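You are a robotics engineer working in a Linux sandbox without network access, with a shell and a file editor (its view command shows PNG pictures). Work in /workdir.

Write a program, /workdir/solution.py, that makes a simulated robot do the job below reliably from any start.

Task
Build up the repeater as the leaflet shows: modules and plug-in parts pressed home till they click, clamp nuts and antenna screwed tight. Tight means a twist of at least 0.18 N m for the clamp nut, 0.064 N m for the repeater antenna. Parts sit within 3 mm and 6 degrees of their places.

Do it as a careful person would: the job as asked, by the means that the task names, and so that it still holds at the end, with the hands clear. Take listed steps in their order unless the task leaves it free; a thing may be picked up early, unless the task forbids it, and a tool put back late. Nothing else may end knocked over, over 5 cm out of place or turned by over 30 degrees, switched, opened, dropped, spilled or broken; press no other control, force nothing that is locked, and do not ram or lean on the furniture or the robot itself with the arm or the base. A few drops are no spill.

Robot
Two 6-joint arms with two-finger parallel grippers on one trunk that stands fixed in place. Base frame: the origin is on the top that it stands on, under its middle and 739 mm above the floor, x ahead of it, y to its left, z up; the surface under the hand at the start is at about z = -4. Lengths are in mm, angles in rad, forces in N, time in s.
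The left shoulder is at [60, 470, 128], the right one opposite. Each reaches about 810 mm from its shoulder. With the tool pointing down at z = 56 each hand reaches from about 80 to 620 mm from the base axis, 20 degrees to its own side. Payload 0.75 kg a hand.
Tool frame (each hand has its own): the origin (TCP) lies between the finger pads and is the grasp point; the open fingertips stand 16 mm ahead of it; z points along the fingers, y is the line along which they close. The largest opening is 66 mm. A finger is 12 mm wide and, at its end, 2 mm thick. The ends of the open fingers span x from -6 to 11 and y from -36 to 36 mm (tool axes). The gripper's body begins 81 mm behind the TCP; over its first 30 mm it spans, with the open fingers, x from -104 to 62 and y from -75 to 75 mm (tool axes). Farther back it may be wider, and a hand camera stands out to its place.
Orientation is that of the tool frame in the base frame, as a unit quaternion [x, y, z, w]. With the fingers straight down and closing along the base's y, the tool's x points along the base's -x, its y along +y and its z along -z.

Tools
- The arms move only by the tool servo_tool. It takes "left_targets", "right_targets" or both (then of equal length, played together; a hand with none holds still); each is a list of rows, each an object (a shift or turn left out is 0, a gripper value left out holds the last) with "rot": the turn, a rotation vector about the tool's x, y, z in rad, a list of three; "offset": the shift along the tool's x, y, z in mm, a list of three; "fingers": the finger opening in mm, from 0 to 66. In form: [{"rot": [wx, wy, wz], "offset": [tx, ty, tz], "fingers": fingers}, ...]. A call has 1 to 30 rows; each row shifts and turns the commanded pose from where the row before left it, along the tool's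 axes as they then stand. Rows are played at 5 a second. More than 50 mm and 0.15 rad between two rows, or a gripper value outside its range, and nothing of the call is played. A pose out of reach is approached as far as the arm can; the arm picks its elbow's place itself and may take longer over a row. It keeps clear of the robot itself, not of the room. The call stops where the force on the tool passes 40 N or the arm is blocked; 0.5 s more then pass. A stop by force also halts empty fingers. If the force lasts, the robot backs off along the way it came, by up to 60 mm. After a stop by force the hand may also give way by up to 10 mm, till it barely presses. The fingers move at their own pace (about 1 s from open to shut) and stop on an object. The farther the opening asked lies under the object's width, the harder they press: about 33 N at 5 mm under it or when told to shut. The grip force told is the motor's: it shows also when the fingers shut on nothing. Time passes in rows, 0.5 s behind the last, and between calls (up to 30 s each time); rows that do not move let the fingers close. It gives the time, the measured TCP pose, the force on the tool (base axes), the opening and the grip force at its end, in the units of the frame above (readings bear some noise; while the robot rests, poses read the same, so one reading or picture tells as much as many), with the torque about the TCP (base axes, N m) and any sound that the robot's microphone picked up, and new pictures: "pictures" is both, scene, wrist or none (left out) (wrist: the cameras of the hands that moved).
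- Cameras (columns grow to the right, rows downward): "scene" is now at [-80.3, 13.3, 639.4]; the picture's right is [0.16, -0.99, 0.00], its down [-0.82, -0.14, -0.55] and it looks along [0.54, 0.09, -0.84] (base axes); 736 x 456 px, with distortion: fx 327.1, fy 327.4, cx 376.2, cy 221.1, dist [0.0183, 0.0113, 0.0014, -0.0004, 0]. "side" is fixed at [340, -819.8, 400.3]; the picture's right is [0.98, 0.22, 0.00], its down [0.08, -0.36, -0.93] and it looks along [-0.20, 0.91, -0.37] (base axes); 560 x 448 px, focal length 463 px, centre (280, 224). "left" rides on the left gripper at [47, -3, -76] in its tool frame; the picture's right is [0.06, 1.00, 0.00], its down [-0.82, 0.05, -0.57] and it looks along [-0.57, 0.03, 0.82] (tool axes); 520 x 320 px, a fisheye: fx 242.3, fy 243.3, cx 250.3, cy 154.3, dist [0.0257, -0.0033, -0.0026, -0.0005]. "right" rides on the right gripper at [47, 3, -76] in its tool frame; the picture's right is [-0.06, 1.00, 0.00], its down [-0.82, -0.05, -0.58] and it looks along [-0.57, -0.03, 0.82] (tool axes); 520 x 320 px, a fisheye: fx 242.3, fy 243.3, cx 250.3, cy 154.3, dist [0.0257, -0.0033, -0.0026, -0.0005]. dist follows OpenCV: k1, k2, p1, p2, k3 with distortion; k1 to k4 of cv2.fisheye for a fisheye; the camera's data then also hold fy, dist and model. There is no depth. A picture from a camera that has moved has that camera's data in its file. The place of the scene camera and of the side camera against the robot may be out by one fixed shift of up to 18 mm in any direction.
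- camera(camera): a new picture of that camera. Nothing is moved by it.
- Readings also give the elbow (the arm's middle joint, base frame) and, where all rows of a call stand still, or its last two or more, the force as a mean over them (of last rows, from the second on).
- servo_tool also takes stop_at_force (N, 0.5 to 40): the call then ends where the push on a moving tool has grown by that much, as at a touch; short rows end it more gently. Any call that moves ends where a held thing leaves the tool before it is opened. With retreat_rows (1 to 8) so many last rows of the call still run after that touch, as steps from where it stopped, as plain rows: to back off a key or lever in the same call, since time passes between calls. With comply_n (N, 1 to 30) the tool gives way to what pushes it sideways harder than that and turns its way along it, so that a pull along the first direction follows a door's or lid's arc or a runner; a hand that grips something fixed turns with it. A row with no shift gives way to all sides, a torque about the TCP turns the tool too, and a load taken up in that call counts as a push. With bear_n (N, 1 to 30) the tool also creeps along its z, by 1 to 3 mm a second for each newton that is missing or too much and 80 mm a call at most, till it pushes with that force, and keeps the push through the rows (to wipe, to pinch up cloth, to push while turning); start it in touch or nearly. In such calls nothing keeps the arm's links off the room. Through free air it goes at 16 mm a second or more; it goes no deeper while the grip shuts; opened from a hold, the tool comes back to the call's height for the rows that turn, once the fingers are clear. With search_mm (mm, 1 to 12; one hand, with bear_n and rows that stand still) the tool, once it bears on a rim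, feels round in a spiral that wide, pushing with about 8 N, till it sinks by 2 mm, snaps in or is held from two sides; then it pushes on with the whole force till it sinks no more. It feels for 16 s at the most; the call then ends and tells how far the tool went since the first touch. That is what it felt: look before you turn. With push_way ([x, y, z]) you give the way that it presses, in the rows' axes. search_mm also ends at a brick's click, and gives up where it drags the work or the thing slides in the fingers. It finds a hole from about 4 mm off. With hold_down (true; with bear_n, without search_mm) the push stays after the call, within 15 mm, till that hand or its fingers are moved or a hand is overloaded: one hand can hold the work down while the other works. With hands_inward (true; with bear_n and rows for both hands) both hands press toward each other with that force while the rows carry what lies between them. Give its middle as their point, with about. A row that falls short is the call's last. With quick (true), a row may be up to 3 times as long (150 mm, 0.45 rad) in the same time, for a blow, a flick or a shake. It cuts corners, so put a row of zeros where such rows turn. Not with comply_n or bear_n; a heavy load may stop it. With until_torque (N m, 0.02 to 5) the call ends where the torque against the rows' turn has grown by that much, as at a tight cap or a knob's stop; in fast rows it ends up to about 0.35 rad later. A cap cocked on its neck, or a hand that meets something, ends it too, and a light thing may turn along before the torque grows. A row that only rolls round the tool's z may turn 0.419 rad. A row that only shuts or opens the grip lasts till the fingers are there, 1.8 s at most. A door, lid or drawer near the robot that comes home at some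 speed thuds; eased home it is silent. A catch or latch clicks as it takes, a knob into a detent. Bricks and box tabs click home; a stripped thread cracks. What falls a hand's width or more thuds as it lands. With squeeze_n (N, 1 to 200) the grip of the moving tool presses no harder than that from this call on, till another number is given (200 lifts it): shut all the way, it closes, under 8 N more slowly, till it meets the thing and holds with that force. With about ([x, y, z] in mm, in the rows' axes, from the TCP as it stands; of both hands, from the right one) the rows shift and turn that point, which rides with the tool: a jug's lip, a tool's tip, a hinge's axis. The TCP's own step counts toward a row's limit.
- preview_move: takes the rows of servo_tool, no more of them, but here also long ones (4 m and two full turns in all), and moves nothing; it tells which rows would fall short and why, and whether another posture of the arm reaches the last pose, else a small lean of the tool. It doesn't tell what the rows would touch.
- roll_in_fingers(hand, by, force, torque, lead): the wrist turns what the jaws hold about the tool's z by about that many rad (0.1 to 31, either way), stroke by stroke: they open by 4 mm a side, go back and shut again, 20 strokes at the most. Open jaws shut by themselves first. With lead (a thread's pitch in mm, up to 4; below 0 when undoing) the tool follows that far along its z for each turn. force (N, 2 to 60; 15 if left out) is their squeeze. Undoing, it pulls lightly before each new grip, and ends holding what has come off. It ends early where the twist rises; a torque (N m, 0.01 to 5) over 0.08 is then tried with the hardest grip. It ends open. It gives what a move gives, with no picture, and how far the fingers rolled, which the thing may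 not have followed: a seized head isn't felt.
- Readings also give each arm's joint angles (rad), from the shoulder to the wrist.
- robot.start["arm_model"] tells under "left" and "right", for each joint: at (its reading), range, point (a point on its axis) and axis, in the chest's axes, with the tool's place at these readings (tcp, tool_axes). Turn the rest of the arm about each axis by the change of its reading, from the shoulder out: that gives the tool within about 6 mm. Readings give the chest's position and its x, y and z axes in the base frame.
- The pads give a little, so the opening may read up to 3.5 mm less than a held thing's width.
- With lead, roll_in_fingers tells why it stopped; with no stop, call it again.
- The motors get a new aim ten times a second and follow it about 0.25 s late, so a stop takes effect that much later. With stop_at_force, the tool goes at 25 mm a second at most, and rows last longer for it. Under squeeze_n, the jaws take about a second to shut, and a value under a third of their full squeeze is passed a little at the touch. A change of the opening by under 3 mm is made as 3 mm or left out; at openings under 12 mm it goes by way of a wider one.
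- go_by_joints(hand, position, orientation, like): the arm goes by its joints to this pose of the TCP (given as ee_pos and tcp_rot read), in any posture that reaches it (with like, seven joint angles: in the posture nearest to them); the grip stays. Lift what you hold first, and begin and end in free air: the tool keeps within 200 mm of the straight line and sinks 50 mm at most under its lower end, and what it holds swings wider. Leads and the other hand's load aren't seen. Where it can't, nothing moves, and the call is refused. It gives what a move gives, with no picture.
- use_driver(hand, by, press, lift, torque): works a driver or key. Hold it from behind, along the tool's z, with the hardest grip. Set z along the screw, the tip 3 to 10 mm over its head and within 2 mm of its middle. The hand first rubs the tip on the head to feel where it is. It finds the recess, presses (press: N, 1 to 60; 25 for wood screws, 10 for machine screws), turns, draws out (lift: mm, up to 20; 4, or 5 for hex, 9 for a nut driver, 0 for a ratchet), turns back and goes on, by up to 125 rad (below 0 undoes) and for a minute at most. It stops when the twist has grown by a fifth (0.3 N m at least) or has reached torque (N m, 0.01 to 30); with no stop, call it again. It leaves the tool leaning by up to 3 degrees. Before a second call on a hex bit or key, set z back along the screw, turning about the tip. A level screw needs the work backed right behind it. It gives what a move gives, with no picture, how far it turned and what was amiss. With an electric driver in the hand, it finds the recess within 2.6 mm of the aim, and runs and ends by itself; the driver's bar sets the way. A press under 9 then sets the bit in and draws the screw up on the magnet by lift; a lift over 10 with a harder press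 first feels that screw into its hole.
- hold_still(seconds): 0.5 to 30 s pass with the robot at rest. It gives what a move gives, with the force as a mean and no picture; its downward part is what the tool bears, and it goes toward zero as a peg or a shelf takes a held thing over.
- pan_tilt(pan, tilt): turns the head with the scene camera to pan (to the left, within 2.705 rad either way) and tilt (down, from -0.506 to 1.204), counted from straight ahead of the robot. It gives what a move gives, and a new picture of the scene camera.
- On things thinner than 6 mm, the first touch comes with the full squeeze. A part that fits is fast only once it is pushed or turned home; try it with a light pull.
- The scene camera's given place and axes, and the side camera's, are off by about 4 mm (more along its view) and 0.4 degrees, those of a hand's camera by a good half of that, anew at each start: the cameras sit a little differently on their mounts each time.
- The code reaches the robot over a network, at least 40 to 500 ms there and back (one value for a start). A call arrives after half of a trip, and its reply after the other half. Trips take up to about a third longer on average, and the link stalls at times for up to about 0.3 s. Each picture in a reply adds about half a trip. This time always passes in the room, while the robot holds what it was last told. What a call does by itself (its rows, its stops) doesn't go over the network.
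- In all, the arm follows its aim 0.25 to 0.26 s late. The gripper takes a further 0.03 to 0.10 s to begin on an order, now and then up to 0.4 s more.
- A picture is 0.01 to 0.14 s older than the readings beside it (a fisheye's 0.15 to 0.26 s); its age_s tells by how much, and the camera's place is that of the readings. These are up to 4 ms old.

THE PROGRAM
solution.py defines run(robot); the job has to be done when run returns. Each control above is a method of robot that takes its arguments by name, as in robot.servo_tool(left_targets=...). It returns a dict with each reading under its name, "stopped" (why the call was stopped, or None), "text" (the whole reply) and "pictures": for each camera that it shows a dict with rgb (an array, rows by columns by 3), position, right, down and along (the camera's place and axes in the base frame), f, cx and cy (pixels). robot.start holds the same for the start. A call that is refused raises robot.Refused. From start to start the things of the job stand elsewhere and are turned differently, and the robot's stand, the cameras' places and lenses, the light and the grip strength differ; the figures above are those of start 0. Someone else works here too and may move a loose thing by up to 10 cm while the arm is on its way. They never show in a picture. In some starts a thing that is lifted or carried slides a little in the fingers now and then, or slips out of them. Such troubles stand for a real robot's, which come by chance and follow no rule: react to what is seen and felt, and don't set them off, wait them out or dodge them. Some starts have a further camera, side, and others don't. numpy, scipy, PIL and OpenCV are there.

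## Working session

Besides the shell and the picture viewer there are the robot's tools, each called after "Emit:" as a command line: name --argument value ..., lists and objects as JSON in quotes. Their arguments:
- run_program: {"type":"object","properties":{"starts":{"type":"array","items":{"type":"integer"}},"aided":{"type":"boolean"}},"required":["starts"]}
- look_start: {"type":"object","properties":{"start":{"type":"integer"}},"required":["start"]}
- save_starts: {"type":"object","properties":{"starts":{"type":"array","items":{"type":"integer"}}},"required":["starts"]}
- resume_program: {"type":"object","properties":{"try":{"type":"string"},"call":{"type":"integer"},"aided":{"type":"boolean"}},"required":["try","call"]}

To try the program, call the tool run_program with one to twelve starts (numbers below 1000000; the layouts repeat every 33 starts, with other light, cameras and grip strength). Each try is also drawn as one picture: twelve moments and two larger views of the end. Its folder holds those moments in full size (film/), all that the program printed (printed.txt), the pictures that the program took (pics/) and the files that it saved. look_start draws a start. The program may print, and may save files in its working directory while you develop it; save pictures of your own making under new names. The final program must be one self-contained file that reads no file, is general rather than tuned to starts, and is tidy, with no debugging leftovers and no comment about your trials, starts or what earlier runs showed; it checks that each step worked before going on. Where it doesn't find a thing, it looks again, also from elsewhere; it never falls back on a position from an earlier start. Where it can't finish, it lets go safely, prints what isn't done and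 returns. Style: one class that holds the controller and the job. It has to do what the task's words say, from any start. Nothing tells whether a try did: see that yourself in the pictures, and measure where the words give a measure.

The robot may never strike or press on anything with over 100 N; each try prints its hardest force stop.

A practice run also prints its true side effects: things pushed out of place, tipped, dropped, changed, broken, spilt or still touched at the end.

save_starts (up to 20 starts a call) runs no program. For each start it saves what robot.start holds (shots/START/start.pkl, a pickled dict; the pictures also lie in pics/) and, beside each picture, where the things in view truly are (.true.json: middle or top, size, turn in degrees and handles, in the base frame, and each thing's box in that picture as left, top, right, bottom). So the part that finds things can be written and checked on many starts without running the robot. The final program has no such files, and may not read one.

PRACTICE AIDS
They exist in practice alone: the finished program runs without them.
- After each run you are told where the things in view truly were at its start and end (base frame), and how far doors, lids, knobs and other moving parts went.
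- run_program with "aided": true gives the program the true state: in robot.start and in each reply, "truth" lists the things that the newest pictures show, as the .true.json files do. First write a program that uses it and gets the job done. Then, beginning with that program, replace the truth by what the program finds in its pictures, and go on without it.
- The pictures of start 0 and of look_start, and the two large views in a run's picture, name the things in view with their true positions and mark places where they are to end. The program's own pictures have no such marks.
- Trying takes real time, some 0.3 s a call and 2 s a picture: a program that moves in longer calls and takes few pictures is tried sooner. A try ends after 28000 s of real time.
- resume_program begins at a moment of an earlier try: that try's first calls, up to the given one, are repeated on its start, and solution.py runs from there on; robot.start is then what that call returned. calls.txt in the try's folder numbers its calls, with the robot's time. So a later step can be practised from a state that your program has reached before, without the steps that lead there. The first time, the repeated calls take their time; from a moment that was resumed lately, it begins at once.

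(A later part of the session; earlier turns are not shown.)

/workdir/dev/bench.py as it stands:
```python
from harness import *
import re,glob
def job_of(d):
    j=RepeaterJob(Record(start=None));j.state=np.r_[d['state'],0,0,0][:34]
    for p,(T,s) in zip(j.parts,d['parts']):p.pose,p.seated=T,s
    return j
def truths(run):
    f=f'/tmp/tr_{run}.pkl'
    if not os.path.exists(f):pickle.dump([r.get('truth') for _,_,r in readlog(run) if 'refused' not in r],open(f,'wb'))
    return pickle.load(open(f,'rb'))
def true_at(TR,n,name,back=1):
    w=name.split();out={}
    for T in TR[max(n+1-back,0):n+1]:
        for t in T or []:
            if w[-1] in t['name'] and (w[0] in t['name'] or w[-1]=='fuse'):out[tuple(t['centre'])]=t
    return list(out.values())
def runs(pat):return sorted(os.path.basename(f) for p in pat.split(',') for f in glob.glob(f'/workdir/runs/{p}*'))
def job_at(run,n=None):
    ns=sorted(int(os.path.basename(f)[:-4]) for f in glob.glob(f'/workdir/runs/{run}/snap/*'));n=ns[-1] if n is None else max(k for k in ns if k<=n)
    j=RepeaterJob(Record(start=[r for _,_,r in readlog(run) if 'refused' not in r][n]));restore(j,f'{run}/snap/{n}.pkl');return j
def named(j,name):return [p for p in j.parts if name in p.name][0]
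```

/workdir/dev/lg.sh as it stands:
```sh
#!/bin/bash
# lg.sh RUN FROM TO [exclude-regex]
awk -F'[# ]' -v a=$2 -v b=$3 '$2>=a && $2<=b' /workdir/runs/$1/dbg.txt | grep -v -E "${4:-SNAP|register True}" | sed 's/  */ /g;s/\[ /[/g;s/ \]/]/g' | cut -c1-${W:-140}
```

```bash
cd /workdir; cat src/p5b_find.py
```

```text
RESTING, LEANING = np.array([3, 3, 0.9, 0.01, 0.01, 0.08]), np.array([3, 3, 5, 0.2, 0.2, 0.1])
GRID = 4.0


def glance(view, shape, pose, reach, hiders=(), plane=(EX, EY)):
    """Slides a model in a plane by up to the reach; gives the best agreement with the picture, and its pose."""
    line = outline(sight_of(view, shape, pose, hiders=hiders))
    if len(line.pixels) < 8:
        return 0.0, pose
    pitch = 2.0 / np.median(norm(line.flow[:, 0, :3]))
    steps = np.arange(-int(reach / pitch), int(reach / pitch) + 1) * pitch
    slides = np.stack(np.meshgrid(steps, steps), -1).reshape(-1, 2) @ plane
    skip = 1 + len(line.pixels) // 90
    scores = agreement(view, line, np.tensordot(slides @ view.pose[:3, :3], line.flow[::skip, :, :3], (1, 2)), skip)
    return scores.max() / (line.weights.sum() + 3) * line.unhidden ** 0.5, shift(*slides[scores.argmax()]) @ pose


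def markings(views, part, pose, hiders):
    """How well the painted and the bare spots bear out a module's front and its top, each from -1 to 1."""
    points, normals = place(pose, part.spots[:, :3]), part.spots[:, 3:6] @ pose[:3, :3].T
    votes, counts, bare, axes = 0, 1, chroma((100, 96, 88)), abs(part.spots[:, 4:6])
    for view in views:
        pixels, eye = pixels_of(view, points), view.pose[:3, 3]
        seen = (dot(unit(eye - points), normals) > 0.25) & lookup(view.clear, pixels) & unhidden(eye, points, hiders)
        strength = ((chroma(sample(view.rgb, pixels[None])[0]) - bare) / (chroma(PAINTS[part.paint]) - bare)).real
        votes += seen * np.clip((strength - 0.23) / 0.14, -1, 1) * part.spots[:, 6] @ axes
        counts += seen @ axes
    return votes / counts


def plainness(views, part, pose):
    """How well the ends of a nut or knob bear out a pose, from -1 to 1: the top is plain, the underside is not."""
    nutlike, votes = part.kind == "nut", [0.0]
    radii, levels, limit = (np.arange(4.8, 10.6, 0.4), (4, 14), 0.05) if nutlike else (np.arange(-6, 7, 3), (0, 17), 0.65)
    spokes = np.outer(np.exp(np.arange(32) * np.pi / 16 * 1j), radii)
    for view in views:
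        facing = unit(place(inverse(pose), view.pose[:3, 3]) - part.middle)[2]
        points = place(pose, np.dstack([spokes.real, spokes.imag, np.full(spokes.shape, levels[int(facing > 0)])]))
        level = np.log(sample(view.rgb, pixels_of(view, points)).reshape(8, 4, -1, 3).mean((1, 3)) + 8)
        ripple = np.median((level[:, 4:] + level[:, :-4] - 2 * level[:, 2:-2]).max(1))
        if abs(facing) > 0.55:
            votes.append(np.sign(facing) * np.clip(2 - 2 * ripple / limit, -1, 0.3 if nutlike and abs(facing) > 0.95 else 0.8))
    return max(votes, key=abs)


def credit(view, part, pose, hiders):
    """How far a fit is to be believed: less where the paint doesn't keep to its outline or much is hidden."""
    line = outline(sight_of(view, part.model, pose, hiders=hiders))
    own = np.isin(line.paints, [PAINT_NAMES.index(part.paint), *TWO_WAY])
    if not own.any():
        return 0.55 * line.unhidden
    inset = np.clip(2.5 * norm(line.flow[own, :1, :3]), 1.5, 4) * line.normals[own]
    found = chroma(sample(view.rgb, line.pixels[own] + np.array([-inset, inset])))
    if PAINTS[part.paint] is None:
        return min(1, 0.3 + np.mean(abs(found[0]) < 0.085)) * line.unhidden ** 0.6
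    ratio = found / chroma(PAINTS[part.paint])
    within, beyond = np.mean((abs(np.angle(ratio)) < 0.2) & (abs(ratio) > [[0.35], [0.6]]) & (abs(ratio) < 1.45), 1)
    return min(1, 0.3 + 1.4 * within) * min(1, 1.1 - beyond) * line.unhidden ** 0.2


def refit(views, part, pose, spread, hiders=(), tries=2):
    """The part's pose near a guess; the spread is that of shifts of its middle and of turns about it."""
    middle, back = pose @ shift(*part.middle), shift(*-part.middle)

    def sights_at(x):
        errors = shift(*np.r_[x[6:], 0, 0, 0].reshape(-1, 3).T)
        return [sight_of(view, part.model, nudged(middle, x) @ back, error @ view.pose, hiders)
                for view, error in zip(views, errors)]

    root = np.eye(3 + 3 * len(views))
    root[:6, :6] = np.diag(spread) if np.ndim(spread) == 1 else spread
    result = fit(sights_at, root, tries)
    result.pose = nudged(middle, result.x) @ back
    return result


def best_of(views, part, poses, reach, spread, hiders=(), plane=(EX, EY), unlikely=lambda pose: 0):
    """Fits from the few poses that look likeliest at a glance at the last view."""
    guesses = sorted((glance(views[-1], part.model, pose, reach, hiders, plane) for pose in poses),
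                     key=lambda guess: unlikely(guess[1]) - guess[0])
    return [refit(views, part, pose, spread, hiders, 0) for _, pose in guesses[:3 + len(poses) // 15]]


def unsound(part, pose, supports):
    """Whether the part can't rest so: sunk in the bench, on its pins on the table, or with nothing near under it."""
    skin, middle = place(pose, part.balls[:, :3]), place(pose, part.middle)
    # A module may also stick between the walls of its bay.
    under, lowest = np.r_[middle + (skin - middle) * (1.15 if part.kind == "module" else 0.9), [middle]], skin[:, 2].min()
    borne = lowest - on_top(under, supports)[:, 2] < 6 + BAR_REST * (part.kind == "bar")
    low, high = part.model.boxes[0]
    core = balls_at(pose, np.array(list(itertools.product(*zip(low + 3.5, high - 3.5), [0]))))
    on_pins = part.kind in FLAT_PLUGS and pose[2, 2] > 0.8
    sunk = any((shape is TABLE and lowest < frame[2, 3] + (9 if on_pins else -3))
               or ((shape is CHASSIS or shape is TRAY) and clearance(core, [(shape, frame)]) < -1) for shape, frame in supports)
    return sunk or not (borne[-1] or (borne[:-1] & borne[-2::-1]).any())


def on_end(part, pose):
    return abs(pose[2, part.size.argmax()]) > 0.8


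def propped(part, pose):
    """Poses in which the part leans on something with one of its four sides."""
    pivot = shift(*part.middle)
    poses = np.array([pose @ pivot @ turn("xyz"[axis], angle) @ inverse(pivot)
                      for axis in np.argsort(abs(pose[2, :3]))[:2] for angle in (-0.55, 0.55)])
    levels = place(np.r_[[pose], poses], part.balls[:, :3])[..., 2].min(1)
    return shift(z=0.8 * (levels[0] - levels[1:])) @ poses


def recognise(views, part, feet, reach, hiders=(), guesses=()):
    """The likeliest way for the part to rest near one of some points on its supports, or near a guess.

    The result's belief tells how well the pictures bear it out, and sure whether they tell its ends apart.
    """
    flips, poses = {"module": "xyz", "nut": "x", "knob": "x"}.get(part.kind, ""), []
    step = np.clip(0.045 * norm(views[-1].pose[:3, 3] - feet[0]) / part.size.max(), 0.05, 0.3)
    for foot, rest in itertools.product(feet, part.rests[::1 + (part.kind in ("module", "knob"))] + part.stands):
        turns = max(len(part.twins) if abs(rest[2, 2]) > 0.9 else 1, 2 if flips else 1)
        poses += list(shift(*foot) @ turn("z", np.arange(0, 6.28 / turns, step)) @ rest)

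    def flatness(pose):
        return max(((pose @ part.twins)[:, 2, :3] @ rest[2, :3]).max() for rest in part.rests)

    def unlikely(pose):
        return 0.15 * (part.holder is None and flatness(pose) < 0.7)

    def merit(result):
        result.belief = result.share * max(credit(view, part, result.pose, hiders) for view in views)
        result.belief *= 0.5 if unsound(part, result.pose, hiders) else min(0.3 + result.sought.sum() / 13, 1)
        return result.belief * result.sought.sum() / (result.sought.sum() + 4) - unlikely(result.pose)

    def ends(result):
        if part.kind == "module":
            return markings(views, part, result.pose, hiders)
        return np.full(2, plainness(views, part, result.pose))

    best = max(best_of(views, part, poses, reach, RESTING, hiders, unlikely=unlikely), key=merit)
    best = max(best, *(refit(views, part, pose, RESTING, hiders) for pose in (*guesses, best.pose)), key=merit)
    if 0.4 * (not guesses) < best.belief < 0.8:
        poses = [*guesses, best.pose, *(propped(part, best.pose) if guesses else ())]
        leaning = max((refit(views, part, pose, LEANING, hiders, 3) for pose in poses), key=merit)
        best = leaning if leaning.belief > best.belief + 0.12 else best
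    told = not flips
    if flips:
        body = part.model.boxes[0][:, 2].mean()
        pivot = shift(z=body if tipped(best.pose) else min(part.middle[2], body))
        results = [best] + [refit(views, part, best.pose @ pivot @ turn(axis, np.pi) @ inverse(pivot), RESTING, hiders, 1)
                            for axis in flips]
        best = max(results, key=lambda result: merit(result) + 0.15 * ends(result).sum())
        collared = part.kind == "nut" and tipped(best.pose) and merit(best) > min(map(merit, results)) + 0.08
        told = collared or ends(best).min() > 0.45
    plain = flatness(best.pose) > 0.97 and part.kind != "antenna" and not on_end(part, best.pose)
    best.sure = told and (plain or len(views) > 1)
    return best


def second_opinion(views, part, result, hiders):
    """The belief in a fit to one view, averaged with how well the three best of these other views bear it out."""
    around = place(result.pose, part.middle) + np.array([[(x, y, 4) for x in (-6, 0, 6)] for y in (-6, 0, 6)])
    views = sorted(views, key=lambda view: -drape(view, around, hiders)[1].sum())[:3]
    check = refit(views, part, result.pose, RESTING, hiders, 0)
    support = (check.found.sum() + 8 * result.share) / (check.sought.sum() + 8)
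    return result.belief * (1 + support / result.share) / 2


def on_top(points, supports):
    """The points, raised or lowered to the highest of the (model, pose) supports at each."""
    level = np.full(points.shape[:-1], -np.inf)
    for shape, pose in supports:
        own, flat = place(inverse(pose), points), np.argsort(abs(pose[2, :3]))[:2]
        for box in shape.boxes:
            over = ((own[..., flat] > box[0, flat]) & (own[..., flat] < box[1, flat])).all(-1)
            level[over] = np.maximum(level[over], place(pose, box)[:, 2].max())
    return np.concatenate([points[..., :2], level[..., None]], -1)


def lies_on(upper, lower):
    """Whether one part lies higher than another and reaches over it."""
    def overlaps(part, other):
        core = place(part.pose, part.middle + 0.75 * (part.balls[:, :3] - part.middle))
        return np.isfinite(on_top(core, [(other.model, other.pose)])[:, 2]).any()

    return (place(upper.pose, upper.middle)[2] > place(lower.pose, lower.middle)[2] + 2
            and (overlaps(upper, lower) or overlaps(lower, upper)))


def drape(view, ground, hiders):
    """The view's colours on a grid of points, and how much each of them counts."""
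    points = place(inverse(view.pose), ground)
    pixels = project(view, points)
    seen = lookup(view.clear, pixels) & (points[..., 2] > 0)
    seen[seen] = unhidden(view.pose[:3, 3], ground[seen], hiders)
    steepness = (view.pose[2, 3] - ground[..., 2]) / norm(points)
    return sample(view.rgb, pixels), np.float32(seen * np.maximum(steepness - 0.3, 0) * (300 / norm(points)) ** 2)


def paint_map(drapes, ground, paint):
    """How much each point of the grid stands out in the paint from its surroundings at the same height."""
    total, tiers = 0, np.rint(ground[..., 2] - ground[..., 2].min())
    gain = np.where((tiers == TRAY_AT[2]) & (paint == "light"), 4, 1)
    plain = PAINTS[paint] is None or paint in ("beige", "brown")
    for colours, weights in drapes:
        level = np.float32(likeness(colours, paint))
        for tier, limit in itertools.product(np.unique(tiers), (np.inf, 1, 0.5) if plain else ()):
            some = np.float32((tiers == tier) & (weights > 0) & (abs(level) < limit))
            level -= (tiers == tier) * cv2.blur(level * some, (31, 31)) / (cv2.blur(some, (31, 31)) + 1e-4)
        greyness = np.clip(1.8 - 14 * abs(chroma(colours)), 0, 1) if PAINTS[paint] is None else 1
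        total += weights * greyness * np.clip(gain * level, 0, 1.5)
    return total / (sum(weights for _, weights in drapes) + 0.01)


def peaks(score, width):
    """The cells that are the highest within a width, the best first."""
    cells = np.argwhere((score == ndimage.maximum_filter(score, width)) & (score > 0.06))
    return [tuple(cell) for cell in cells[np.argsort(-score[tuple(cells.T)])]]


def blobs(image, part, count):
    """The cells of a paint map in which the part's footprint stands out most; thin, longer streaks don't count."""
    width, length = np.sort(part.size)[1:] / 2 / GRID
    x, y = np.mgrid[(slice(-int(length) - 4, int(length) + 5),) * 2]
    yaws = np.arange(0, np.pi, min(0.2, 0.6 * width / length))[:, None, None]
    along, across = abs(x * np.cos(yaws) + y * np.sin(yaws)), abs(y * np.cos(yaws) - x * np.sin(yaws))
    if part.kind != "module":
        image = image - np.max([cv2.morphologyEx(image, cv2.MORPH_OPEN, np.uint8(line))
                                for line in (along < length + 3.5) & (across < 0.5)], 0)
    score = np.zeros_like(image)
    for out in np.maximum(along - length, across - width):
        inner, ring = out < 0, (out > 1) & (out < 4)
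        score = np.maximum(score, cv2.filter2D(image, -1, inner / inner.sum() - 0.8 * ring / ring.sum()))
    return peaks(score, int(width + length) + 1)[:count]


def rings(views, drapes, ground, image, part, count):
    """The cells in which a standing round part shows best by the rim of its top, which may mirror a lamp."""
    total = np.zeros(image.shape)
    for view, (_, weights) in zip(views, drapes):
        seen = weights > 0
        tops = ground[seen] + part.top * EZ
        centres = pixels_of(view, tops)
        for spoke in turn("z", np.arange(0, 360, 30) * DEG)[:, :3, 0]:
            pixels = pixels_of(view, tops + part.size[0] / 2 * spoke)
            slope = lookup(edge_field(view, "any"), pixels) * (unit(pixels - centres) @ [1, -1j])
            total[seen] += weights[seen] * np.maximum(abs(slope.real) - abs(slope.imag), 0) / 12
    score = total / (sum(weights for _, weights in drapes) + 0.2)
    return peaks(score - cv2.blur(score, (15, 15)) + 0.2 * np.minimum(cv2.blur(image, (5, 5)), 1), 7)[:count]


def find_grip(view, part, tool, grips, expected):
    """How a part sits in the fingers, and whether it has left the grips that it had so far."""
    def merit(result):
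        return result.found.sum() / (result.sought.sum() + 8)

    spread = np.kron(np.eye(2), tool[:3, :3]) * [1.5, 0.6, 1.5, 0.012, 0.02, 0.012]
    stays, grip = max(((refit([view], part, tool @ grip, spread), grip) for grip in grips),
                      key=lambda pair: merit(pair[0]) - 0.004 * pair[0].strain ** 2)
    if stays.share > expected - 0.08 and stays.strain < 2.5:
        return stays, False
    x, z, angle = (a.ravel() for a in np.meshgrid(range(-18, 19, 6), range(-12, 25, 6), np.arange(-24, 25, 8) * DEG))
    pivot = tool @ shift(*PAD)
    poses = pivot @ shift(x, 0, z) @ turn("y", angle) @ shift(*-PAD) @ grip
    poses = poses[(abs(place(inverse(poses), pivot[:3, 3]) - part.middle) < part.size / 2 + 7).all(1)]

    def unlikely(pose):
        step = step_of(inverse(pivot) @ pose @ inverse(grip) @ shift(*PAD))
        return ({"bar": 0.015, "antenna": 0.008}.get(part.kind, 0.004) * norm(step[:3])
                + (1.2 if part.kind == "knob" else 0.4) * norm(step[3:]))

    loose = spread * [2, 1, 2, 1, 2.5, 1]
    slid = best_of([view], part, poses, 3.5, loose, plane=tool[:3, :3:2].T, unlikely=unlikely)
    best = max(stays, *slid, key=lambda result: merit(result) - unlikely(result.pose) + 0.03 * (result is stays))
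    if part.kind in FLAT_PLUGS:
        reverse = refit([view], part, best.pose @ shift(z=part.top) @ turn("y", np.pi), loose)
        best = reverse if merit(reverse) > merit(best) + 0.15 else best
    return best, True


def plumbed(view, part, pose, known):
    """The pose, moved along the line of sight to where the part is if it has at most slid down from a known pose."""
    middle = place(pose, part.middle)
    sight, step = unit(middle - view.pose[:3, 3]), place(known, part.middle) - middle
    weighed = sight * (1, 1, 2 if norm(np.cross(sight, step)) < 2.2 else 0.03)
    return shift(*sight * (weighed @ step) / (weighed @ sight)) @ pose
```

```bash
cd /workdir; W=150 dev/lg.sh 037_start424 982 1200 | grep -v second_opinion | head -70; cat runs/037_start424/printed.txt | tail -30 | cut -c1-250
```

```text
#982 2946 grip 0.74/59 [0. -0.8 1.4 0.7 0.4 0.]
#983 2948 grip 0.73/59 [0.2 -1.2 1.5 0.4 0.4 0.]
#983 2948 MISHAP antenna it hangs by its edge
#984 2949 CALL lay_down
#985 2955 grip 0.79/59 [0.5 -0.8 1.6 0.8 0. -0.]
#989 2960 fingers 26 -> 25.4 off [0.1 0. 0.] moved [1.7 0.2 0.3] 0.1
#994 2979 inspect antenna left 0.95 False [19. -219. 7.] [0. -1. 0.] [0.95]
#996 2988 inspect antenna left 0.87 True [20. -219. 8.] [0. -1. -0.] [0.95, 0.78]
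#996 2988 PLAN antenna right w12 c3.5 g2.4 -31>60 seat
#1000 3004 approach 0.70/53 [-136.3 -190.5 -42.3 -81.5 48.3 -47.4]
#1003 3010 fingers 0 -> 12.5 off [1. -0.7 0.2] moved [0.7 1. 0.2] 32.9
#1004 3012 grip 0.74/57 [0.8 -1.4 1.2 0.5 -0.7 -0.]
#1005 3017 grip 0.71/57 [0.4 -1.6 0.6 0.4 -0.3 0.]
#1006 3019 grip 0.71/57 [0.3 -1.6 0.4 0.4 -0.1 0.]
#1009 3024 grip 0.75/57 [0.2 -1.1 0.5 1.2 -0.1 0.]
#1009 3024 miss [-0.6 0.5 2.7 0.8 0.4 -0.] [0.1 1.5 4.5] IN aim [0. 0.] lag [-0.2 -0.6 0.6]
#1012 3028 fingers 18 -> 17.5 off [0.2 -0.1 0.1] moved [-0.1 -0.1 -0.1] 0.1
#1013 3031 check_seat 0.77/46 [-1.3 3.5 1.1 1.2 0.7 0.1]
#1022 3055 stroke 5.3 0.04 False 5.29 [0.2 -0.8 0.] [1.1 2.9 -0.3] 0.03 12.2 32.7
#1027 3067 stroke 5.3 0.04 False 5.29 [0.2 -1.3 0.1] [0.7 1. 2.4] 0.02 12.2 32.8
#1032 3078 stroke 5.3 0.04 False 5.29 [0.1 -0.6 -0.4] [2.7 6.5 2.1] -0.01 12.2 33.0
#1035 3084 servo_tool: stopped in row 9 (right hand): the torque grew by the amount | stopped in row 9 (right hand): the torque grew by the amount ask
#1038 3088 stroke 5.3 0.04 True 2.78 [0.1 -0.6 0.2] [-3.7 -5.5 -0.6] -0.07 12.2 33.6
#1041 3092 servo_tool: stopped in row 3 (right hand): the torque grew by the amount | stopped in row 3 (right hand): the torque grew by the amount ask
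#1044 3095 stroke 1.0 0.07 True 0.24 [1.6 0.4 -0.5] [-3.1 -4.5 -0.7] -0.1 12.2 33.2
#1049 3100 stroke 0.6 0.00 False 0.57 [0.2 0.5 -1.3] [3.1 5.9 0.4] 0.21 12.2 32.9
#1054 3106 stroke 0.6 0.00 False 0.56 [0.8 0.4 -1.6] [3.5 6.2 -0.1] 0.25 12.2 33.5
#1059 3112 stroke 0.6 0.00 False 0.57 [0.1 0.4 -2.] [2.2 3.6 0.7] 0.27 12.2 32.8
#1060 3114 check_seat 0.71/36 [3.3 -3.4 2.4 -2.3 -4.5 -56.4]
#1060 3114 DONE antenna
#1060 3114 BEGIN withdrawing
#1063 3124 DONE withdrawing
#1063 3124 PRINT The repeater is built up.
#730 squelch knob it is not seen
#768 squelch knob it is not seen
#802 squelch knob it is not seen
#857 squelch knob it does not stand in its seat
#910 antenna it does not stand in its seat
#968 antenna it does not stand in its seat
#983 antenna it hangs by its edge
#1063 The repeater is built up.
```

```bash
cd /workdir; cat src/p8_handle.py
```

```text
    # ------------------------------------------------------------ handling

    def check_grip(self, hand):
        """Finds in the last picture how the held part sits in the fingers. A single unclear picture is passed over."""
        part, tool = self.held, self.tool(hand)
        view = make_view(self.reading["pictures"][hand])
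        view.pose, view.leniency = tool @ nudged(self.mounts[hand], self.state[MOUNTS[hand]]), 0.5
        result, slid = find_grip(view, part, tool, self.grips, max(self.shares[-2:]))
        self.shares.append(result.share)
        if max(self.shares[-2:]) < UNCLEAR or self.opening(hand) < 3:
            raise RuntimeError("it is not seen in the fingers")
        if result.share >= UNCLEAR:
            # The outline of the dark knob tells little of its distance.
            pose = plumbed(view, part, result.pose, tool @ self.grips[0]) if part.kind == "knob" else result.pose
            self.grip = inverse(tool) @ pose
            if slid:
                self.grips[1:] = *self.grips[1:][-1:], self.grip
        part.pose = tool @ self.grip

    def approach(self, part, hand, pose, opening):
        """Takes the tool to a pose near the part, and finds the part anew from there."""
        self.travel(hand, joints_for(hand, pose), fingers=opening, pictures="wrist")
        view = self.last_view(hand)
        view.leniency = 0.4
        result = refit([view], part, part.pose, RESTING * 1.5, self.hiders(part))
        if result.found[0] < 0.5 * result.sought[0] - 3:
            raise RuntimeError("it is not where it was")
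        if result.share > 0.5 and result.sought[0] > 10:
            part.pose = result.pose

    def pick(self, part, move):
        """Takes the part up. Grasps like this one count as a little worse from now on, so that a new attempt differs."""
        hand, grasps = move.hand, part.grasps
        alike = (grasps.poses[:, :3, 2] @ (part.twins @ move.grasp)[:, :3, 2].T).max(1) > 0.96
        grasps.costs = grasps.costs + 0.6 * (alike & (grasps.widths == move.width))
        self.approach(part, hand, part.pose @ move.grasp @ shift(z=-STANDOFF), OPEN)
        goal = part.pose @ move.grasp
        self.glide(hand, goal @ shift(z=-STANDOFF + 8), 3, fingers=min(move.width + PICK_GAPE, OPEN))
        self.trim(hand)
        self.glide(hand, goal, 6, 2)
        self.settle(hand)
        self.fingers(hand, 0)
        part.misses = part.misses + 1 if self.opening(hand) < 3 else 0
        if part.misses > 1:
            part.ruled_out.append(place(part.pose, part.middle))
            part.pose = None
        if abs(self.opening(hand) - move.width + 1) > 4:
            raise RuntimeError("the fingers did not close on it")
        grip = inverse(self.tool(hand)) @ part.pose
        grip[1, 3] -= place(grip, move.grasp[:3, 3])[1]
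        self.held, self.grip = part, grip @ inverse(move.twin)
        self.grips, self.shares = [self.grip], [0.72]
        self.glide(hand, shift(z=part.lift) @ goal, 8, 2, pictures="wrist")
        self.check_grip(hand)
        if self.shares[-1] < UNCLEAR:
            self.grope(part, hand, goal @ self.grip)
            raise RuntimeError("it has slid too far in the fingers")

    def let_go(self, hand, gape):
        """Opens the fingers by the gape and draws them back."""
        self.relax(hand, 1.0)
        part, self.held = self.held, None
        part.pose = self.tool(hand) @ self.grip
        self.fingers(hand, min(self.opening(hand) + gape + 1, OPEN))

    def put(self, part, hand, pose):
        self.travel(hand, joints_for(hand, shift(z=25) @ pose @ inverse(self.grip)), pictures="wrist")
        self.check_grip(hand)
        self.check_room(hand, pose)
        goal = pose @ inverse(self.grip)
        self.glide(hand, shift(z=7) @ goal, 6)
        self.trim(hand)
        self.glide(hand, shift(z=-1.5) @ goal, 3)
        self.let_go(hand, PICK_GAPE)
        part.pose = pose
        self.glide(hand, goal @ shift(z=-STANDOFF), 8)

    def grope(self, part, hand, pose):
        """Lowers a part that may hang lower than is known toward a pose, and lets go once it bears on something."""
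        lags = [np.inf] * 2
        for goal in between(tool_at(hand, self.goals[hand]), pose @ inverse(self.grip), 5):
            self.glide(hand, goal, 3)
            lags.append(self.lag(hand)[2])
            if lags[-1] > lags[-3] + 7:
                break
        self.let_go(hand, PICK_GAPE)
        part.pose = pose
        self.glide(hand, leaned(hand, self.tool(hand) @ shift(z=-STANDOFF)), 8)

    def lay_down(self, part, hand):
        """Sets the held part on the table, as low as its grip allows."""
        rests = turn("y", np.pi + np.arange(-75, 76, 3) * DEG) @ self.grip
        rests[:, :3, 3] -= place(rests, part.middle)
        rests[:, 2, 3] -= place(rests, part.balls[:, :3])[..., 2].min(1)
        stops, seen = self.stops_for(part, rests), self.shares[-1] >= UNCLEAR
        tools = stops @ inverse(self.grip)
        joints = joints_for(hand, np.array([tools, shift(z=40 if seen else part.lift + 10) @ tools, tools @ shift(z=-STANDOFF)]))
        cost = (20 * place(stops, part.middle)[:, 2] / part.size.max() + 0.01 * rows_for(joints[0] - self.joints(hand))
                + 20 * np.maximum(0.2 - joint_room(joints).min(0), 0))
        order, bodies = np.argsort(cost), self.bodies(part)
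        order = order[joint_room(joints[:, order]).min(0) > -0.05]
        for batch in np.array_split(order, len(order) // 100 + 1):
            good = batch[self.room_at(hand, joints[0, batch], min(self.opening(hand) + PICK_GAPE, OPEN), bodies) > -0.5]
            if len(good) and seen:
                return self.put(part, hand, stops[good[0]])
            if len(good):
                self.travel(hand, joints[1, good[0]])
                return self.grope(part, hand, stops[good[0]])
        raise RuntimeError("there is no room to set it down")

    def drag(self, part):
        """Drags a part that can't be gripped into the open, with the fingertips on its top."""
        touch, planned = self.plan_drag(part), part.pose
        hand, push = touch.hand, 15 if part.size.max() > 100 else 6
        self.approach(part, hand, shift(z=30) @ touch.pose, touch.width)
        start = shift(*place(part.pose, part.middle)[:2] - place(planned, part.middle)[:2]) @ touch.pose
        self.glide(hand, shift(z=12) @ start, 4)
        self.trim(hand)
        self.glide(hand, shift(z=3) @ start, 3)
        self.glide(hand, start, 2, 3, push=push)
        self.glide(hand, shift(*touch.way) @ start, 4, 2, push=push)
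        if self.lag(hand)[2] > -4:
            part.pose = shift(*(touch.way + self.lag(hand)[:3])[:2]) @ part.pose
        self.glide(hand, shift(*touch.way + 30 * EZ) @ start, 8)

    def find_seat(self, part, hand):
        """The part's seat, as the last picture shows it from where the hand is reckoned to be."""
        view = self.last_view(hand)
        self.register(view)
        seat = self.camera_of(view, self.state) @ inverse(view.pose) @ self.chassis() @ part.seat
        if self.held:
            self.check_grip(hand)
        hosts = [host for host in self.parts[:4] if host.seated and part.kind in PLUGS
                 and abs(host.seat[0, 3] - part.seat[0, 3]) < 30]
        if hosts:
            spread = [0.8, 0.8, 0.4, 0.003, 0.003, 0.006]
            found = [refit([view], host, seat @ inverse(part.seat) @ host.seat, spread, self.hiders(host)).pose
                     @ inverse(host.seat) @ part.seat for host in hosts]
            seat = nudged(seat, np.mean([difference(pose, seat) for pose in found], 0))
        return seat

    def landing(self, part, hand, rim):
        """By the last picture: the seat, where the held part is from it, how high it stands and whether it is in."""
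        seat = self.find_seat(part, hand)
        tool = inverse(seat) @ self.tool(hand)
        miss = step_of(tool @ self.grip)
        height = miss[2] + abs(miss[[4, 3]]) @ part.size[:2] / 2
        off = norm(miss[:2])
        if part.kind == "nut":
            entered = off < 2.6 and -3 < miss[2] - part.proud < 1.8
        elif part.kind == "antenna":
            entered = off < 4 and -3 < miss[2] - part.proud < max(5.5 - 1.5 * off, 2.7)
        else:
            play = max(5 - 1.5 * off, 2.3) if part.kind == "key" else 2.3
            entered = off < 5 and height < (rim - 6.7 if part.kind == "knob" else max(rim - 3.2, part.proud + play))
        return Record(seat=seat, miss=miss[:3], height=height, entered=entered)

    def hover(self, part, hand):
        """Brings the held part over its seat, and gives that."""
        seat = self.chassis() @ part.seat
        self.check_room(hand, shift(z=part.lift - 15) @ seat)
        self.travel(hand, joints_for(hand, shift(z=part.lift) @ seat @ inverse(self.grip)), pictures="wrist")
        seat = self.find_seat(part, hand)
        self.check_room(hand, shift(z=part.depth + 5) @ seat)
        self.glide(hand, shift(z=part.depth + 11) @ seat @ inverse(self.grip), 8, 2, pictures="wrist")
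        self.trim(hand)
        return self.find_seat(part, hand)

    def check_room(self, hand, pose):
        """Makes sure that the hand can bring the held part, as that sits in the fingers now, to a pose."""
        tool = pose @ inverse(self.grip)
        room = clearance(balls_at(tool, np.r_[HAND_BALLS, finger_balls(self.opening(hand))]), self.bodies())
        if room < -2.5 or joint_room(joints_for(hand, tool)) < -0.08:
            raise RuntimeError("it has slid too far in the fingers")

    def check_hold(self, part, hand, seat):
        """Makes sure that the part is held well enough to be seated."""
        self.check_room(hand, seat @ shift(z=part.proud))
        if clearance(np.r_[FINGER_TIP - 2 * EZ, 0][None], [(part.model, self.grip)]) > 0:
            raise RuntimeError("it hangs by its edge")

    def insert(self, part, hand):
        """Lowers the held part into its seat. Where it lands on the rim, the next likeliest place is tried."""
        seat, rim, (dip, push) = self.hover(part, hand), part.depth, LANDINGS[part.kind]
        offsets, bias = np.stack(np.mgrid[-7:7.1:0.25, -7:7.1:0.25], -1), np.zeros(2)
        chances = (3 + norm(offsets) ** 2 / 2 + 0.6 * (offsets @ self.grip[1, :2]) ** 2) ** -2
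        for _ in range(14):
            self.check_hold(part, hand, seat)
            aim = offsets.reshape(-1, 2)[ndimage.gaussian_filter(chances, 3).argmax()]
            above, near, down = seat @ shift(*aim - bias, rim + np.array([4, 3 - dip, -dip])) @ inverse(self.grip)
            self.glide(hand, above, 2)
            if part.kind == "knob":
                self.feel(hand)
            else:
                lower = shift(z=-np.clip(self.lag(hand)[2] - 1, 0, 7))
                self.glide(hand, lower @ near, 1.2)
                self.glide(hand, lower @ down, 1, 2, push=push, pictures="wrist")
            bias += 0.6 * np.clip(self.lag(hand)[:3] @ seat[:3, :2] - bias, -2.5, 2.5)
            landing = self.landing(part, hand, rim)
            if landing.entered and part.kind in PLUGS:
                # A hand at a slant jams under a hard push; the fingertips then press the part home later.
                hardest = 31 if self.tool(hand)[2, 2] < -0.85 or part.kind == "key" else 24
                self.push_home(hand, shift(z=-max(landing.miss[2], 2)) @ self.tool(hand), 13, hardest)
                if not self.clicked:
                    self.relax(hand, 6, pictures="wrist")
                    landing = self.landing(part, hand, rim)
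            # The tall key would tip over if it were let go before it clicks.
            if self.clicked or (landing.entered and (part.kind != "key" or landing.miss[2] < 2.5)):
                break
            seat, rim = landing.seat, min(max(landing.height, rim + 0.2), part.depth + (0 if part.kind == "module" else 3))
            chances *= 1 - 0.85 * np.exp(-(norm(offsets - landing.miss[:2]) / 1.1) ** 4)
            chances *= 1 - 0.3 * np.exp(-norm(offsets - aim) ** 2)
            self.relax(hand)
            self.glide(hand, shift(z=8) @ self.tool(hand), 3)
        else:
            raise RuntimeError("it does not go in")
        if part.kind not in PLUGS:
            self.sink(part, hand, landing.seat @ shift(*landing.miss[:2], part.proud) @ inverse(self.grip))
        self.let_go(hand, SEAT_GAPE + 1)
        self.check_seat(part, hand)

    def sink(self, part, hand, pose):
        """Lowers a part that has entered its seat till it rests there, as it should at this tool pose."""
        # The ends of the dark antenna are hard to see, so it is felt whether it stands on something.
        probe = 7 * (part.kind == "antenna")
        self.glide(hand, shift(z=-probe) @ pose, 1.5, 2, push=6 if part.kind == "module" else 2)
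        height = (self.tool(hand) - pose)[2, 3]
        if height > 7 or (probe and height < -probe / 2):
            raise RuntimeError("it does not come to rest in its seat")

    def feel(self, hand):
        """Lowers the held part lightly, and feels round till it sinks."""
        self.command("servo_tool", **{f"{hand}_targets": [{}] * 3}, bear_n=4, search_mm=3.5,
                     push_way=(-self.tool(hand)[2, :3]).tolist())
        self.take_aim(hand)
        self.relax(hand, 5, pictures="wrist")

    def push_home(self, hand, pose, push, hardest):
        """Pushes down toward a tool pose, harder whenever it stalls, till there is a click; gives the height left."""
        height, limit = (self.tool(hand) - pose)[2, 3], min(hardest, 32)
        while not self.clicked and height > -4 and push < hardest and norm(self.reading[f"{hand}_contact_force"]) < limit:
            self.glide(hand, shift(z=max(height - 2, 0)) @ pose, 2, 3, push=push)
            height, before = (self.tool(hand) - pose)[2, 3], height
            push += 5 if before - height < 1.5 else 2
        return height

    def check_seat(self, part, hand):
        """Draws the open hand back, and looks whether the part stands in its seat."""
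        self.glide(hand, leaned(hand, self.tool(hand) @ shift(z=-STANDOFF)), 6, 2, pictures="wrist")
        view = self.last_view(hand)
        view.leniency = 0.5
        self.register(view)
        sway = 1.5 + part.tilt * 6
        result = refit([view], part, part.pose, np.array([sway, sway, 3, part.tilt / 2, part.tilt / 2, 0.02]), self.hiders(part), 3)
        part.pose = result.pose
        if not self.clicked and not (result.share > 0.45 and self.in_seat(part)):
            raise RuntimeError("it does not stand in its seat")

    def in_seat(self, part):
        """Whether the part stands in its seat, if not yet home. The antenna's foot is hard to see, so its middle counts."""
        pose = max(inverse(self.chassis() @ part.seat) @ part.pose @ part.twins, key=lambda pose: pose[0, 0])
        level = part.middle[2] if part.kind == "antenna" else part.top - part.size[2]
        play = {"module": 10, "antenna": 7}.get(part.kind, 5)
        off, turned = norm(place(pose, level * EZ)[:2]), step_of(pose)[3:]
        return off < 4.5 and -5 < pose[2, 3] < part.proud + play and norm(turned[:2]) < part.tilt and abs(turned[2]) < 0.25

    def press(self, part):
        """Presses a part that stands in its seat home with the shut fingertips."""
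        seat = self.chassis() @ part.seat
        touch = self.plan_touch(part, seat, place(seat, min(part.top, 60) * EZ))
        if touch is None:
            raise RuntimeError("no hand can press it")
        self.travel(touch.hand, joints_for(touch.hand, shift(z=30) @ touch.pose), fingers=0)
        self.glide(touch.hand, shift(z=part.proud + 1) @ touch.pose, 3)
        height = self.push_home(touch.hand, touch.pose, 6, 50)
        self.glide(touch.hand, shift(z=30) @ touch.pose, 8)
        if not self.clicked and not -4 < height < 1:
            raise RuntimeError("it does not click")

    def roll(self, hand, angle, **options):
        """Turns the tool about its own axis."""
        count = int(abs(angle) / 0.41) + 1
        self.aims[hand], self.goals[hand] = self.aims[hand] @ turn("z", angle), self.goals[hand] + (0, 0, 0, 0, 0, angle)
        self.command("servo_tool", **{f"{hand}_targets": [{"rot": [0, 0, angle / count]}] * count}, **options)

    def stroke(self, part, hand, pose, angle, push=0.0, **options):
        """Grips a part at a tool pose, turns it and goes back open; gives whether its twist ended the turn."""
        start = joints_for(hand, leaned(hand, pose))
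        self.relax(hand, goal=start)
        self.fingers(hand, 0)
        if abs(self.opening(hand) - part.grasps.widths[0]) > 3:
            raise RuntimeError("the fingers did not close on it")
        if push:
            self.relax(hand, push, self.goals[hand])
        self.roll(hand, angle, **options)
        stop = self.reading["stopped"]
        if push and not stop:
            self.relax(hand, goal=self.goals[hand])
        self.fingers(hand, part.size[0] + PICK_GAPE)
        if stop and "torque" not in stop:
            raise RuntimeError(stop)
        if stop:
            self.take_aim(hand)
        self.roll(hand, start[5] - self.goals[hand][5])
        return bool(stop)

    def screw(self, part):
        """Runs a part down its thread and tightens it."""
        hold = shift(z=max(part.top - 24, 3.5) + FINGER_TIP[2]) @ turn("y", np.pi)
        seat, torque = self.chassis() @ part.seat, TORQUES[part.kind]
        hand = min(HANDS, key=lambda hand: norm(seat[:3, 3] - SHOULDERS[hand]))
        start = turn("z", joints_for(hand, seat @ hold)[5] + STROKE / 2) @ shift(z=np.clip((part.pose - seat)[2, 3], 0, part.proud))
        above = leaned(hand, seat @ start @ hold @ shift(z=-STANDOFF))
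        self.travel(hand, joints_for(hand, above), fingers=part.size[0] + PICK_GAPE, pictures="wrist")
        seat = self.find_seat(part, hand)
        part.pose = seat @ start
        self.glide(hand, leaned(hand, part.pose @ hold), 6, 2)
        self.settle(hand)
        for count in range(14):
            grasp = part.pose @ hold @ shift(-part.size[0] / 10)
            if (self.stroke(part, hand, part.pose @ hold, STROKE, 3.0 * (count == 0), until_torque=0.6 * torque)
                    and any(self.stroke(part, hand, grasp, 1.0, until_torque=1.05 * torque) for _ in range(4))):
                break
            part.pose[2, 3] = max(part.pose[2, 3] - PITCH * STROKE / (2 * np.pi), seat[2, 3])
        else:
            raise RuntimeError("it does not get tight")
        # A stop turns the hand back a little, so the last strokes go on till the pads slip.
        for _ in range(3):
            self.stroke(part, hand, grasp, 0.6)
        reckoned = part.pose[2, 3]
        self.check_seat(part, hand)
        if min(reckoned, part.pose[2, 3]) > seat[2, 3] + 3.4:
            raise RuntimeError("it is tight before it is down")
```

```bash
cd /workdir/dev; cat cr.py | head -50; python cr.py 6 260 45 037_start424:inspect:691:702 037_start424:inspect:747:753 037_start424:inspect:837:839
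```

```text
# cr.py cols size mm RUN:regex:from:to[:tags] : crops round the fitted part in logged views ("+" after mm draws the fit)
from bench import *
ims=[];size=int(sys.argv[2]);dr=sys.argv[3].endswith('+');mm=float(sys.argv[3].rstrip('+'))
for a in sys.argv[4:]:
    run,pat,lo,hi,*tags=a.split(':');run=runs('*'+run)[-1] if '_' not in run else run
    for tag,n,d in readspy(run):
        if tag!='search' and int(lo)<=n<=int(hi) and re.search(pat,d['name']) and (not tags or tag in tags[0]):
            j=job_of(d);p=named(j,d['name']);v=fat(d['view']);c=place(d['out'],p.middle);h=mm/2*242/norm(v.pose[:3,3]-c);sc=size/2/h
            px=pixels_of(v,c[None])[0];M=np.array([[sc,0,size/2-sc*px[0]],[0,sc,size/2-sc*px[1]]])
            im=cv2.warpAffine(v.rgb,M,(size,size),flags=cv2.INTER_CUBIC);im=(255*(np.clip(im[...,::-1],0,255)/255)**.65).astype(np.uint8).copy()
            if dr:
                l=outline(sight_of(v,p.model,d['out'],hiders=() if tag=='grip' else j.hiders(p)))
                if len(l.pixels):
                    g,cl=find_edges(v,l,np.full(len(l.pixels),2.5))
                    for q,gg,cc in zip(l.pixels@M[:,:2].T+M[:,2],g,cl):cv2.circle(im,(int(q[0]*4),int(q[1]*4)),4,(0,255,0) if cc>.5 and abs(gg)<1.2 else (0,255,255) if cc>.5 else (0,0,255),-1,cv2.LINE_AA,2)
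            t=f'{run[9:]}#{n} {tag}';cv2.putText(im,t,(2,10),0,.38,(0,0,0),2);cv2.putText(im,t,(2,10),0,.38,(0,255,255),1);ims.append(im)
mont(ims,int(sys.argv[1]),1,'/workdir/v/a.png');print(len(ims))Traceback (most recent call last):
  File "/workdir/dev/cr.py", line 17, in <module>
    mont(ims,int(sys.argv[1]),1,'/workdir/v/a.png');print(len(ims))
    ~~~~^^^^^^^^^^^^^^^^^^^^^^^^^^^^^^^^^^^^^^^^^^^
  File "/workdir/dev/mont.py", line 5, in mont
    h=max(i.shape[0] for i in ims);w=max(i.shape[1] for i in ims)
ValueError: max() iterable argument is empty
```

```bash
cd /workdir/dev; python cr.py 6 250 70+ 037_start424:knob:691:702 037_start424:knob:747:753 037_start424:knob:837:839
```

```text
49
```

View /workdir/v/a.png

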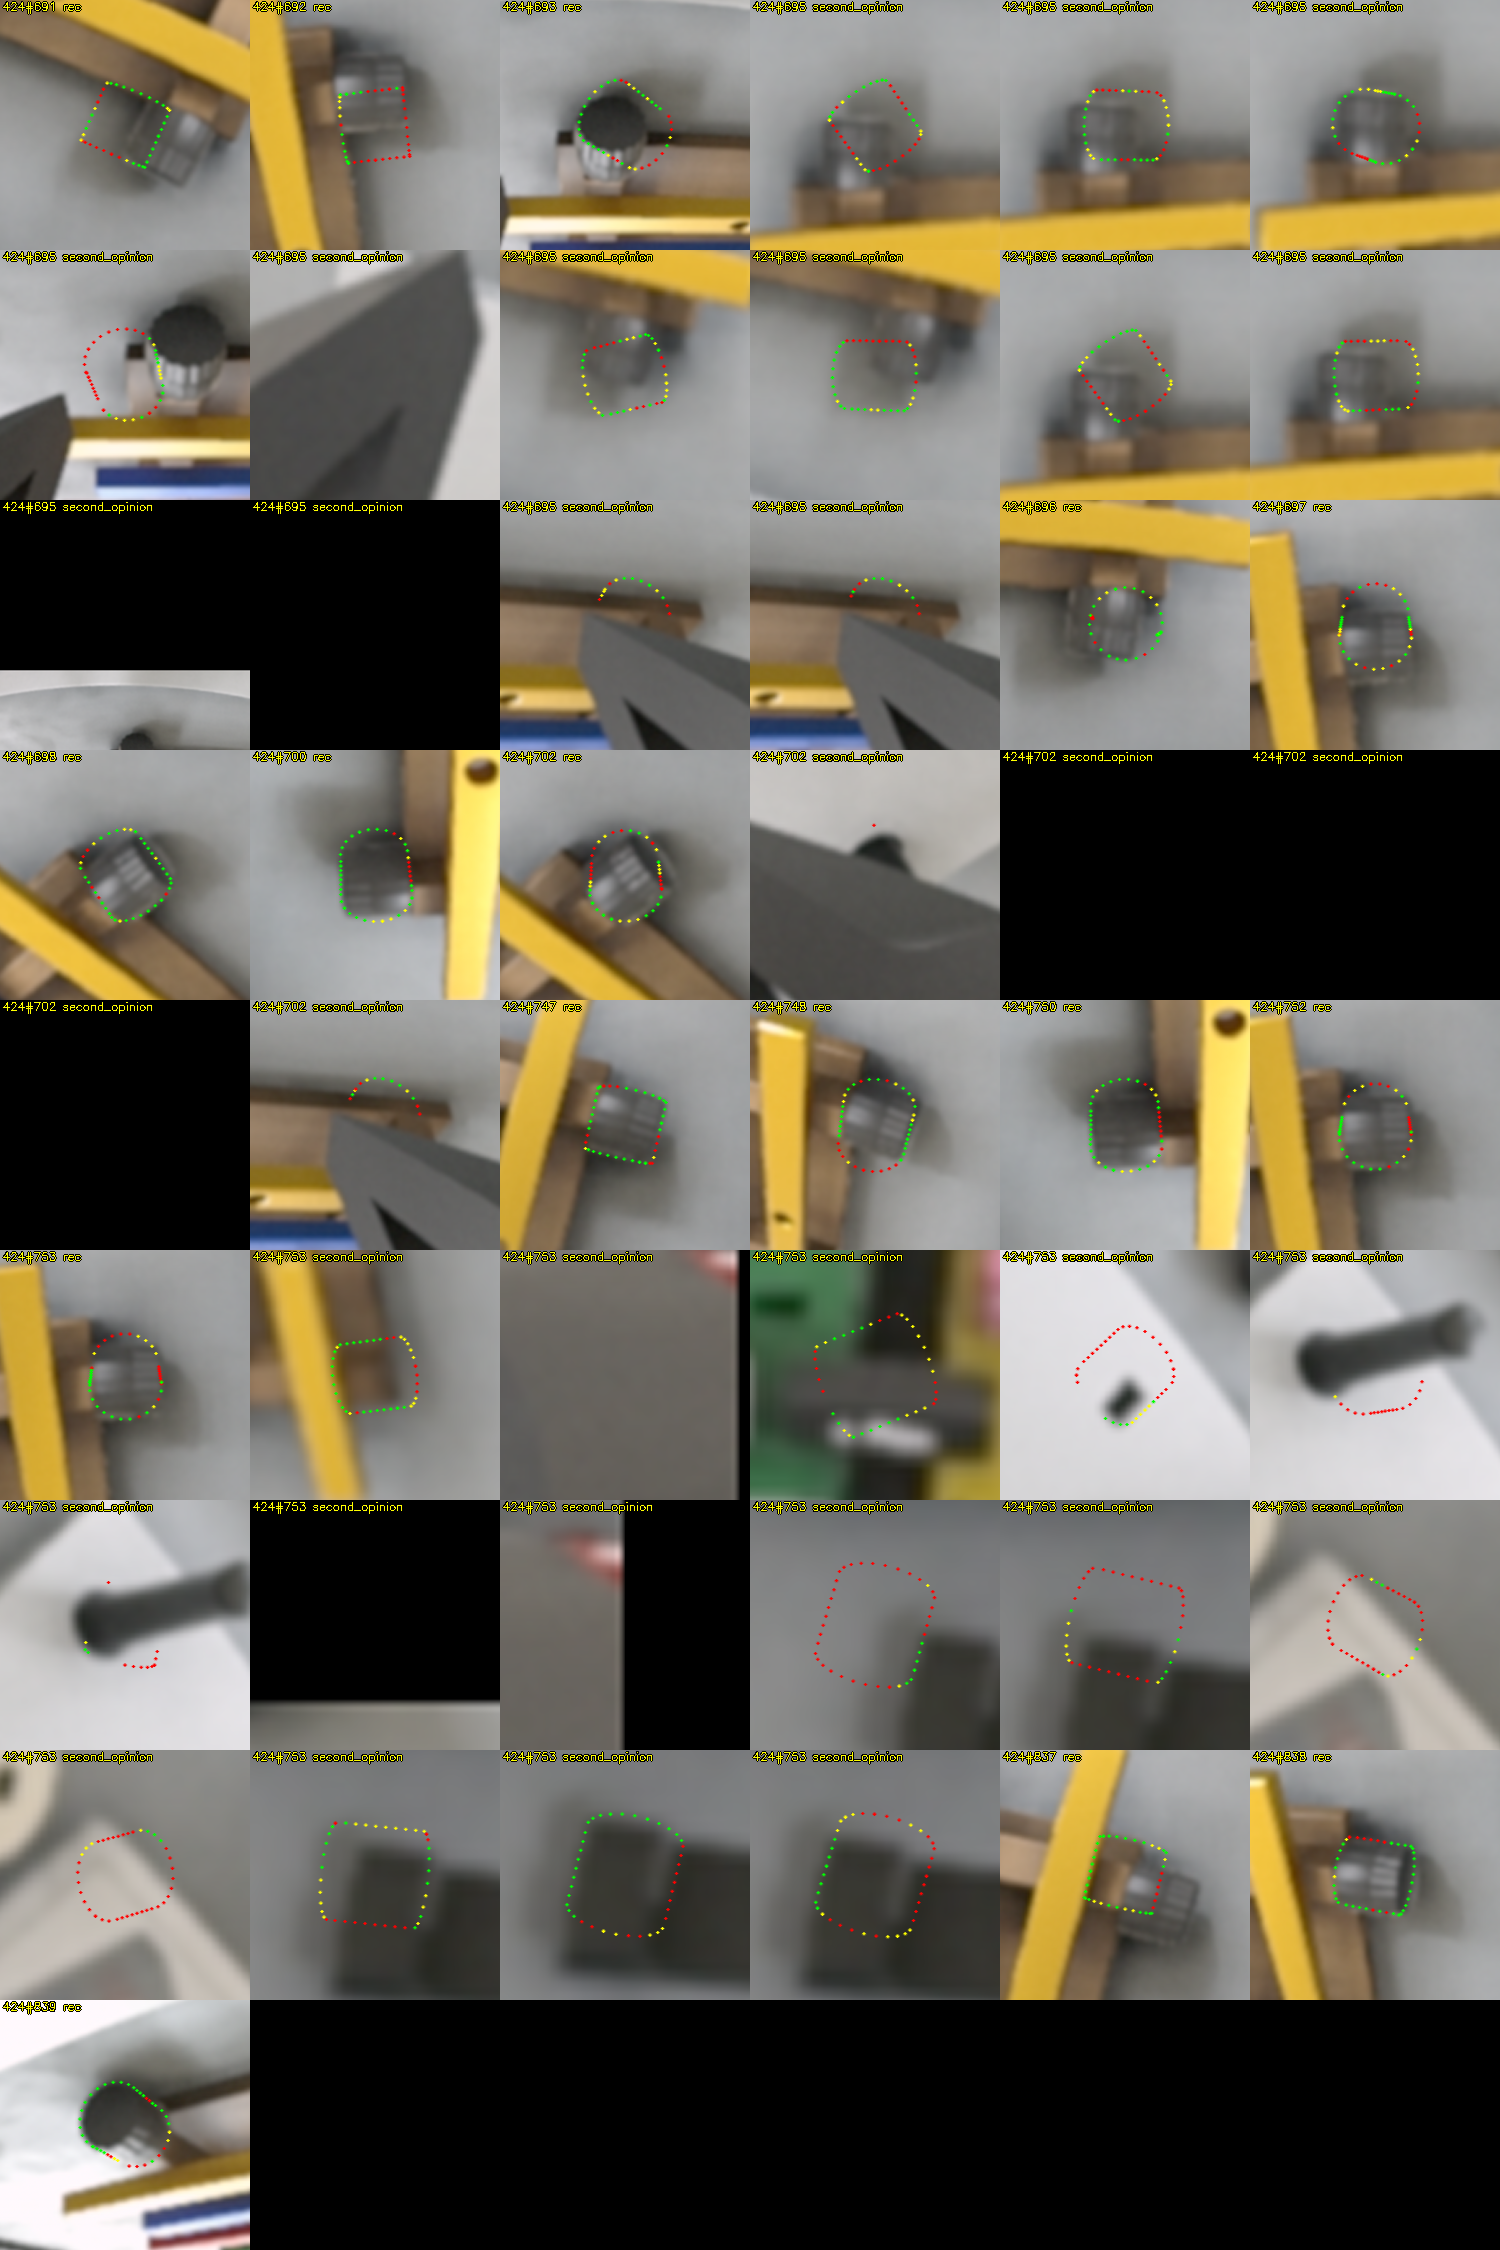

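```bash
cd /workdir/dev; cat nuts.py; python nuts.py "030 031 032 033 036 037" antenna 2>&1 | cut -c1-200 | head -110
```

```text
from bench import *
D=[]
for run in runs(sys.argv[1]):
    for l in open(f'/workdir/runs/{run}/dbg.txt'):
        m=re.match(r'#(\d+) \d+ +(.*)',l)
        if not m:continue
        n,s=int(m[1]),m[2]
        if s.startswith('BEGIN'):name=s[6:].strip();cur=None
        if sys.argv[2] not in name:continue
        v=np.array([float(x) for x in re.findall(r'-?\d+\.?\d*',s)])
        if s.startswith('miss'):cur=[run[-3:],n,norm(v[:2]),v[2],' IN ' in s,v[8],v[-1],None,''];D.append(cur)
        elif cur and s.startswith('check_seat') and cur[7] is None:cur[7]=v[[0,2,3,4]]
        elif cur and s.startswith('MISHAP'):cur[8]+=s[-20:]
A=np.array([d[2:7] for d in D if d[4]],float);print(len(A),'off,h,f,lag');print(np.percentile(A[:,[0,1,3,4]],[0,10,50,90,97,100],axis=0).T)
for d in D:
    if d[8] or not d[4] or d[2]>1.6 or d[3]>7:print(d[0],d[1],*[f'{x:.1f}' for x in d[2:7]],d[7],d[8])
0 off,h,f,lag
Traceback (most recent call last):
  File "/workdir/dev/nuts.py", line 14, in <module>
    A=np.array([d[2:7] for d in D if d[4]],float);print(len(A),'off,h,f,lag');print(np.percentile(A[:,[0,1,3,4]],[0,10,50,90,97,100],axis=0).T)
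                                                                                                  ~^^^^^^^^^^^^^
IndexError: too many indices for array: array is 1-dimensional, but 2 were indexed
```

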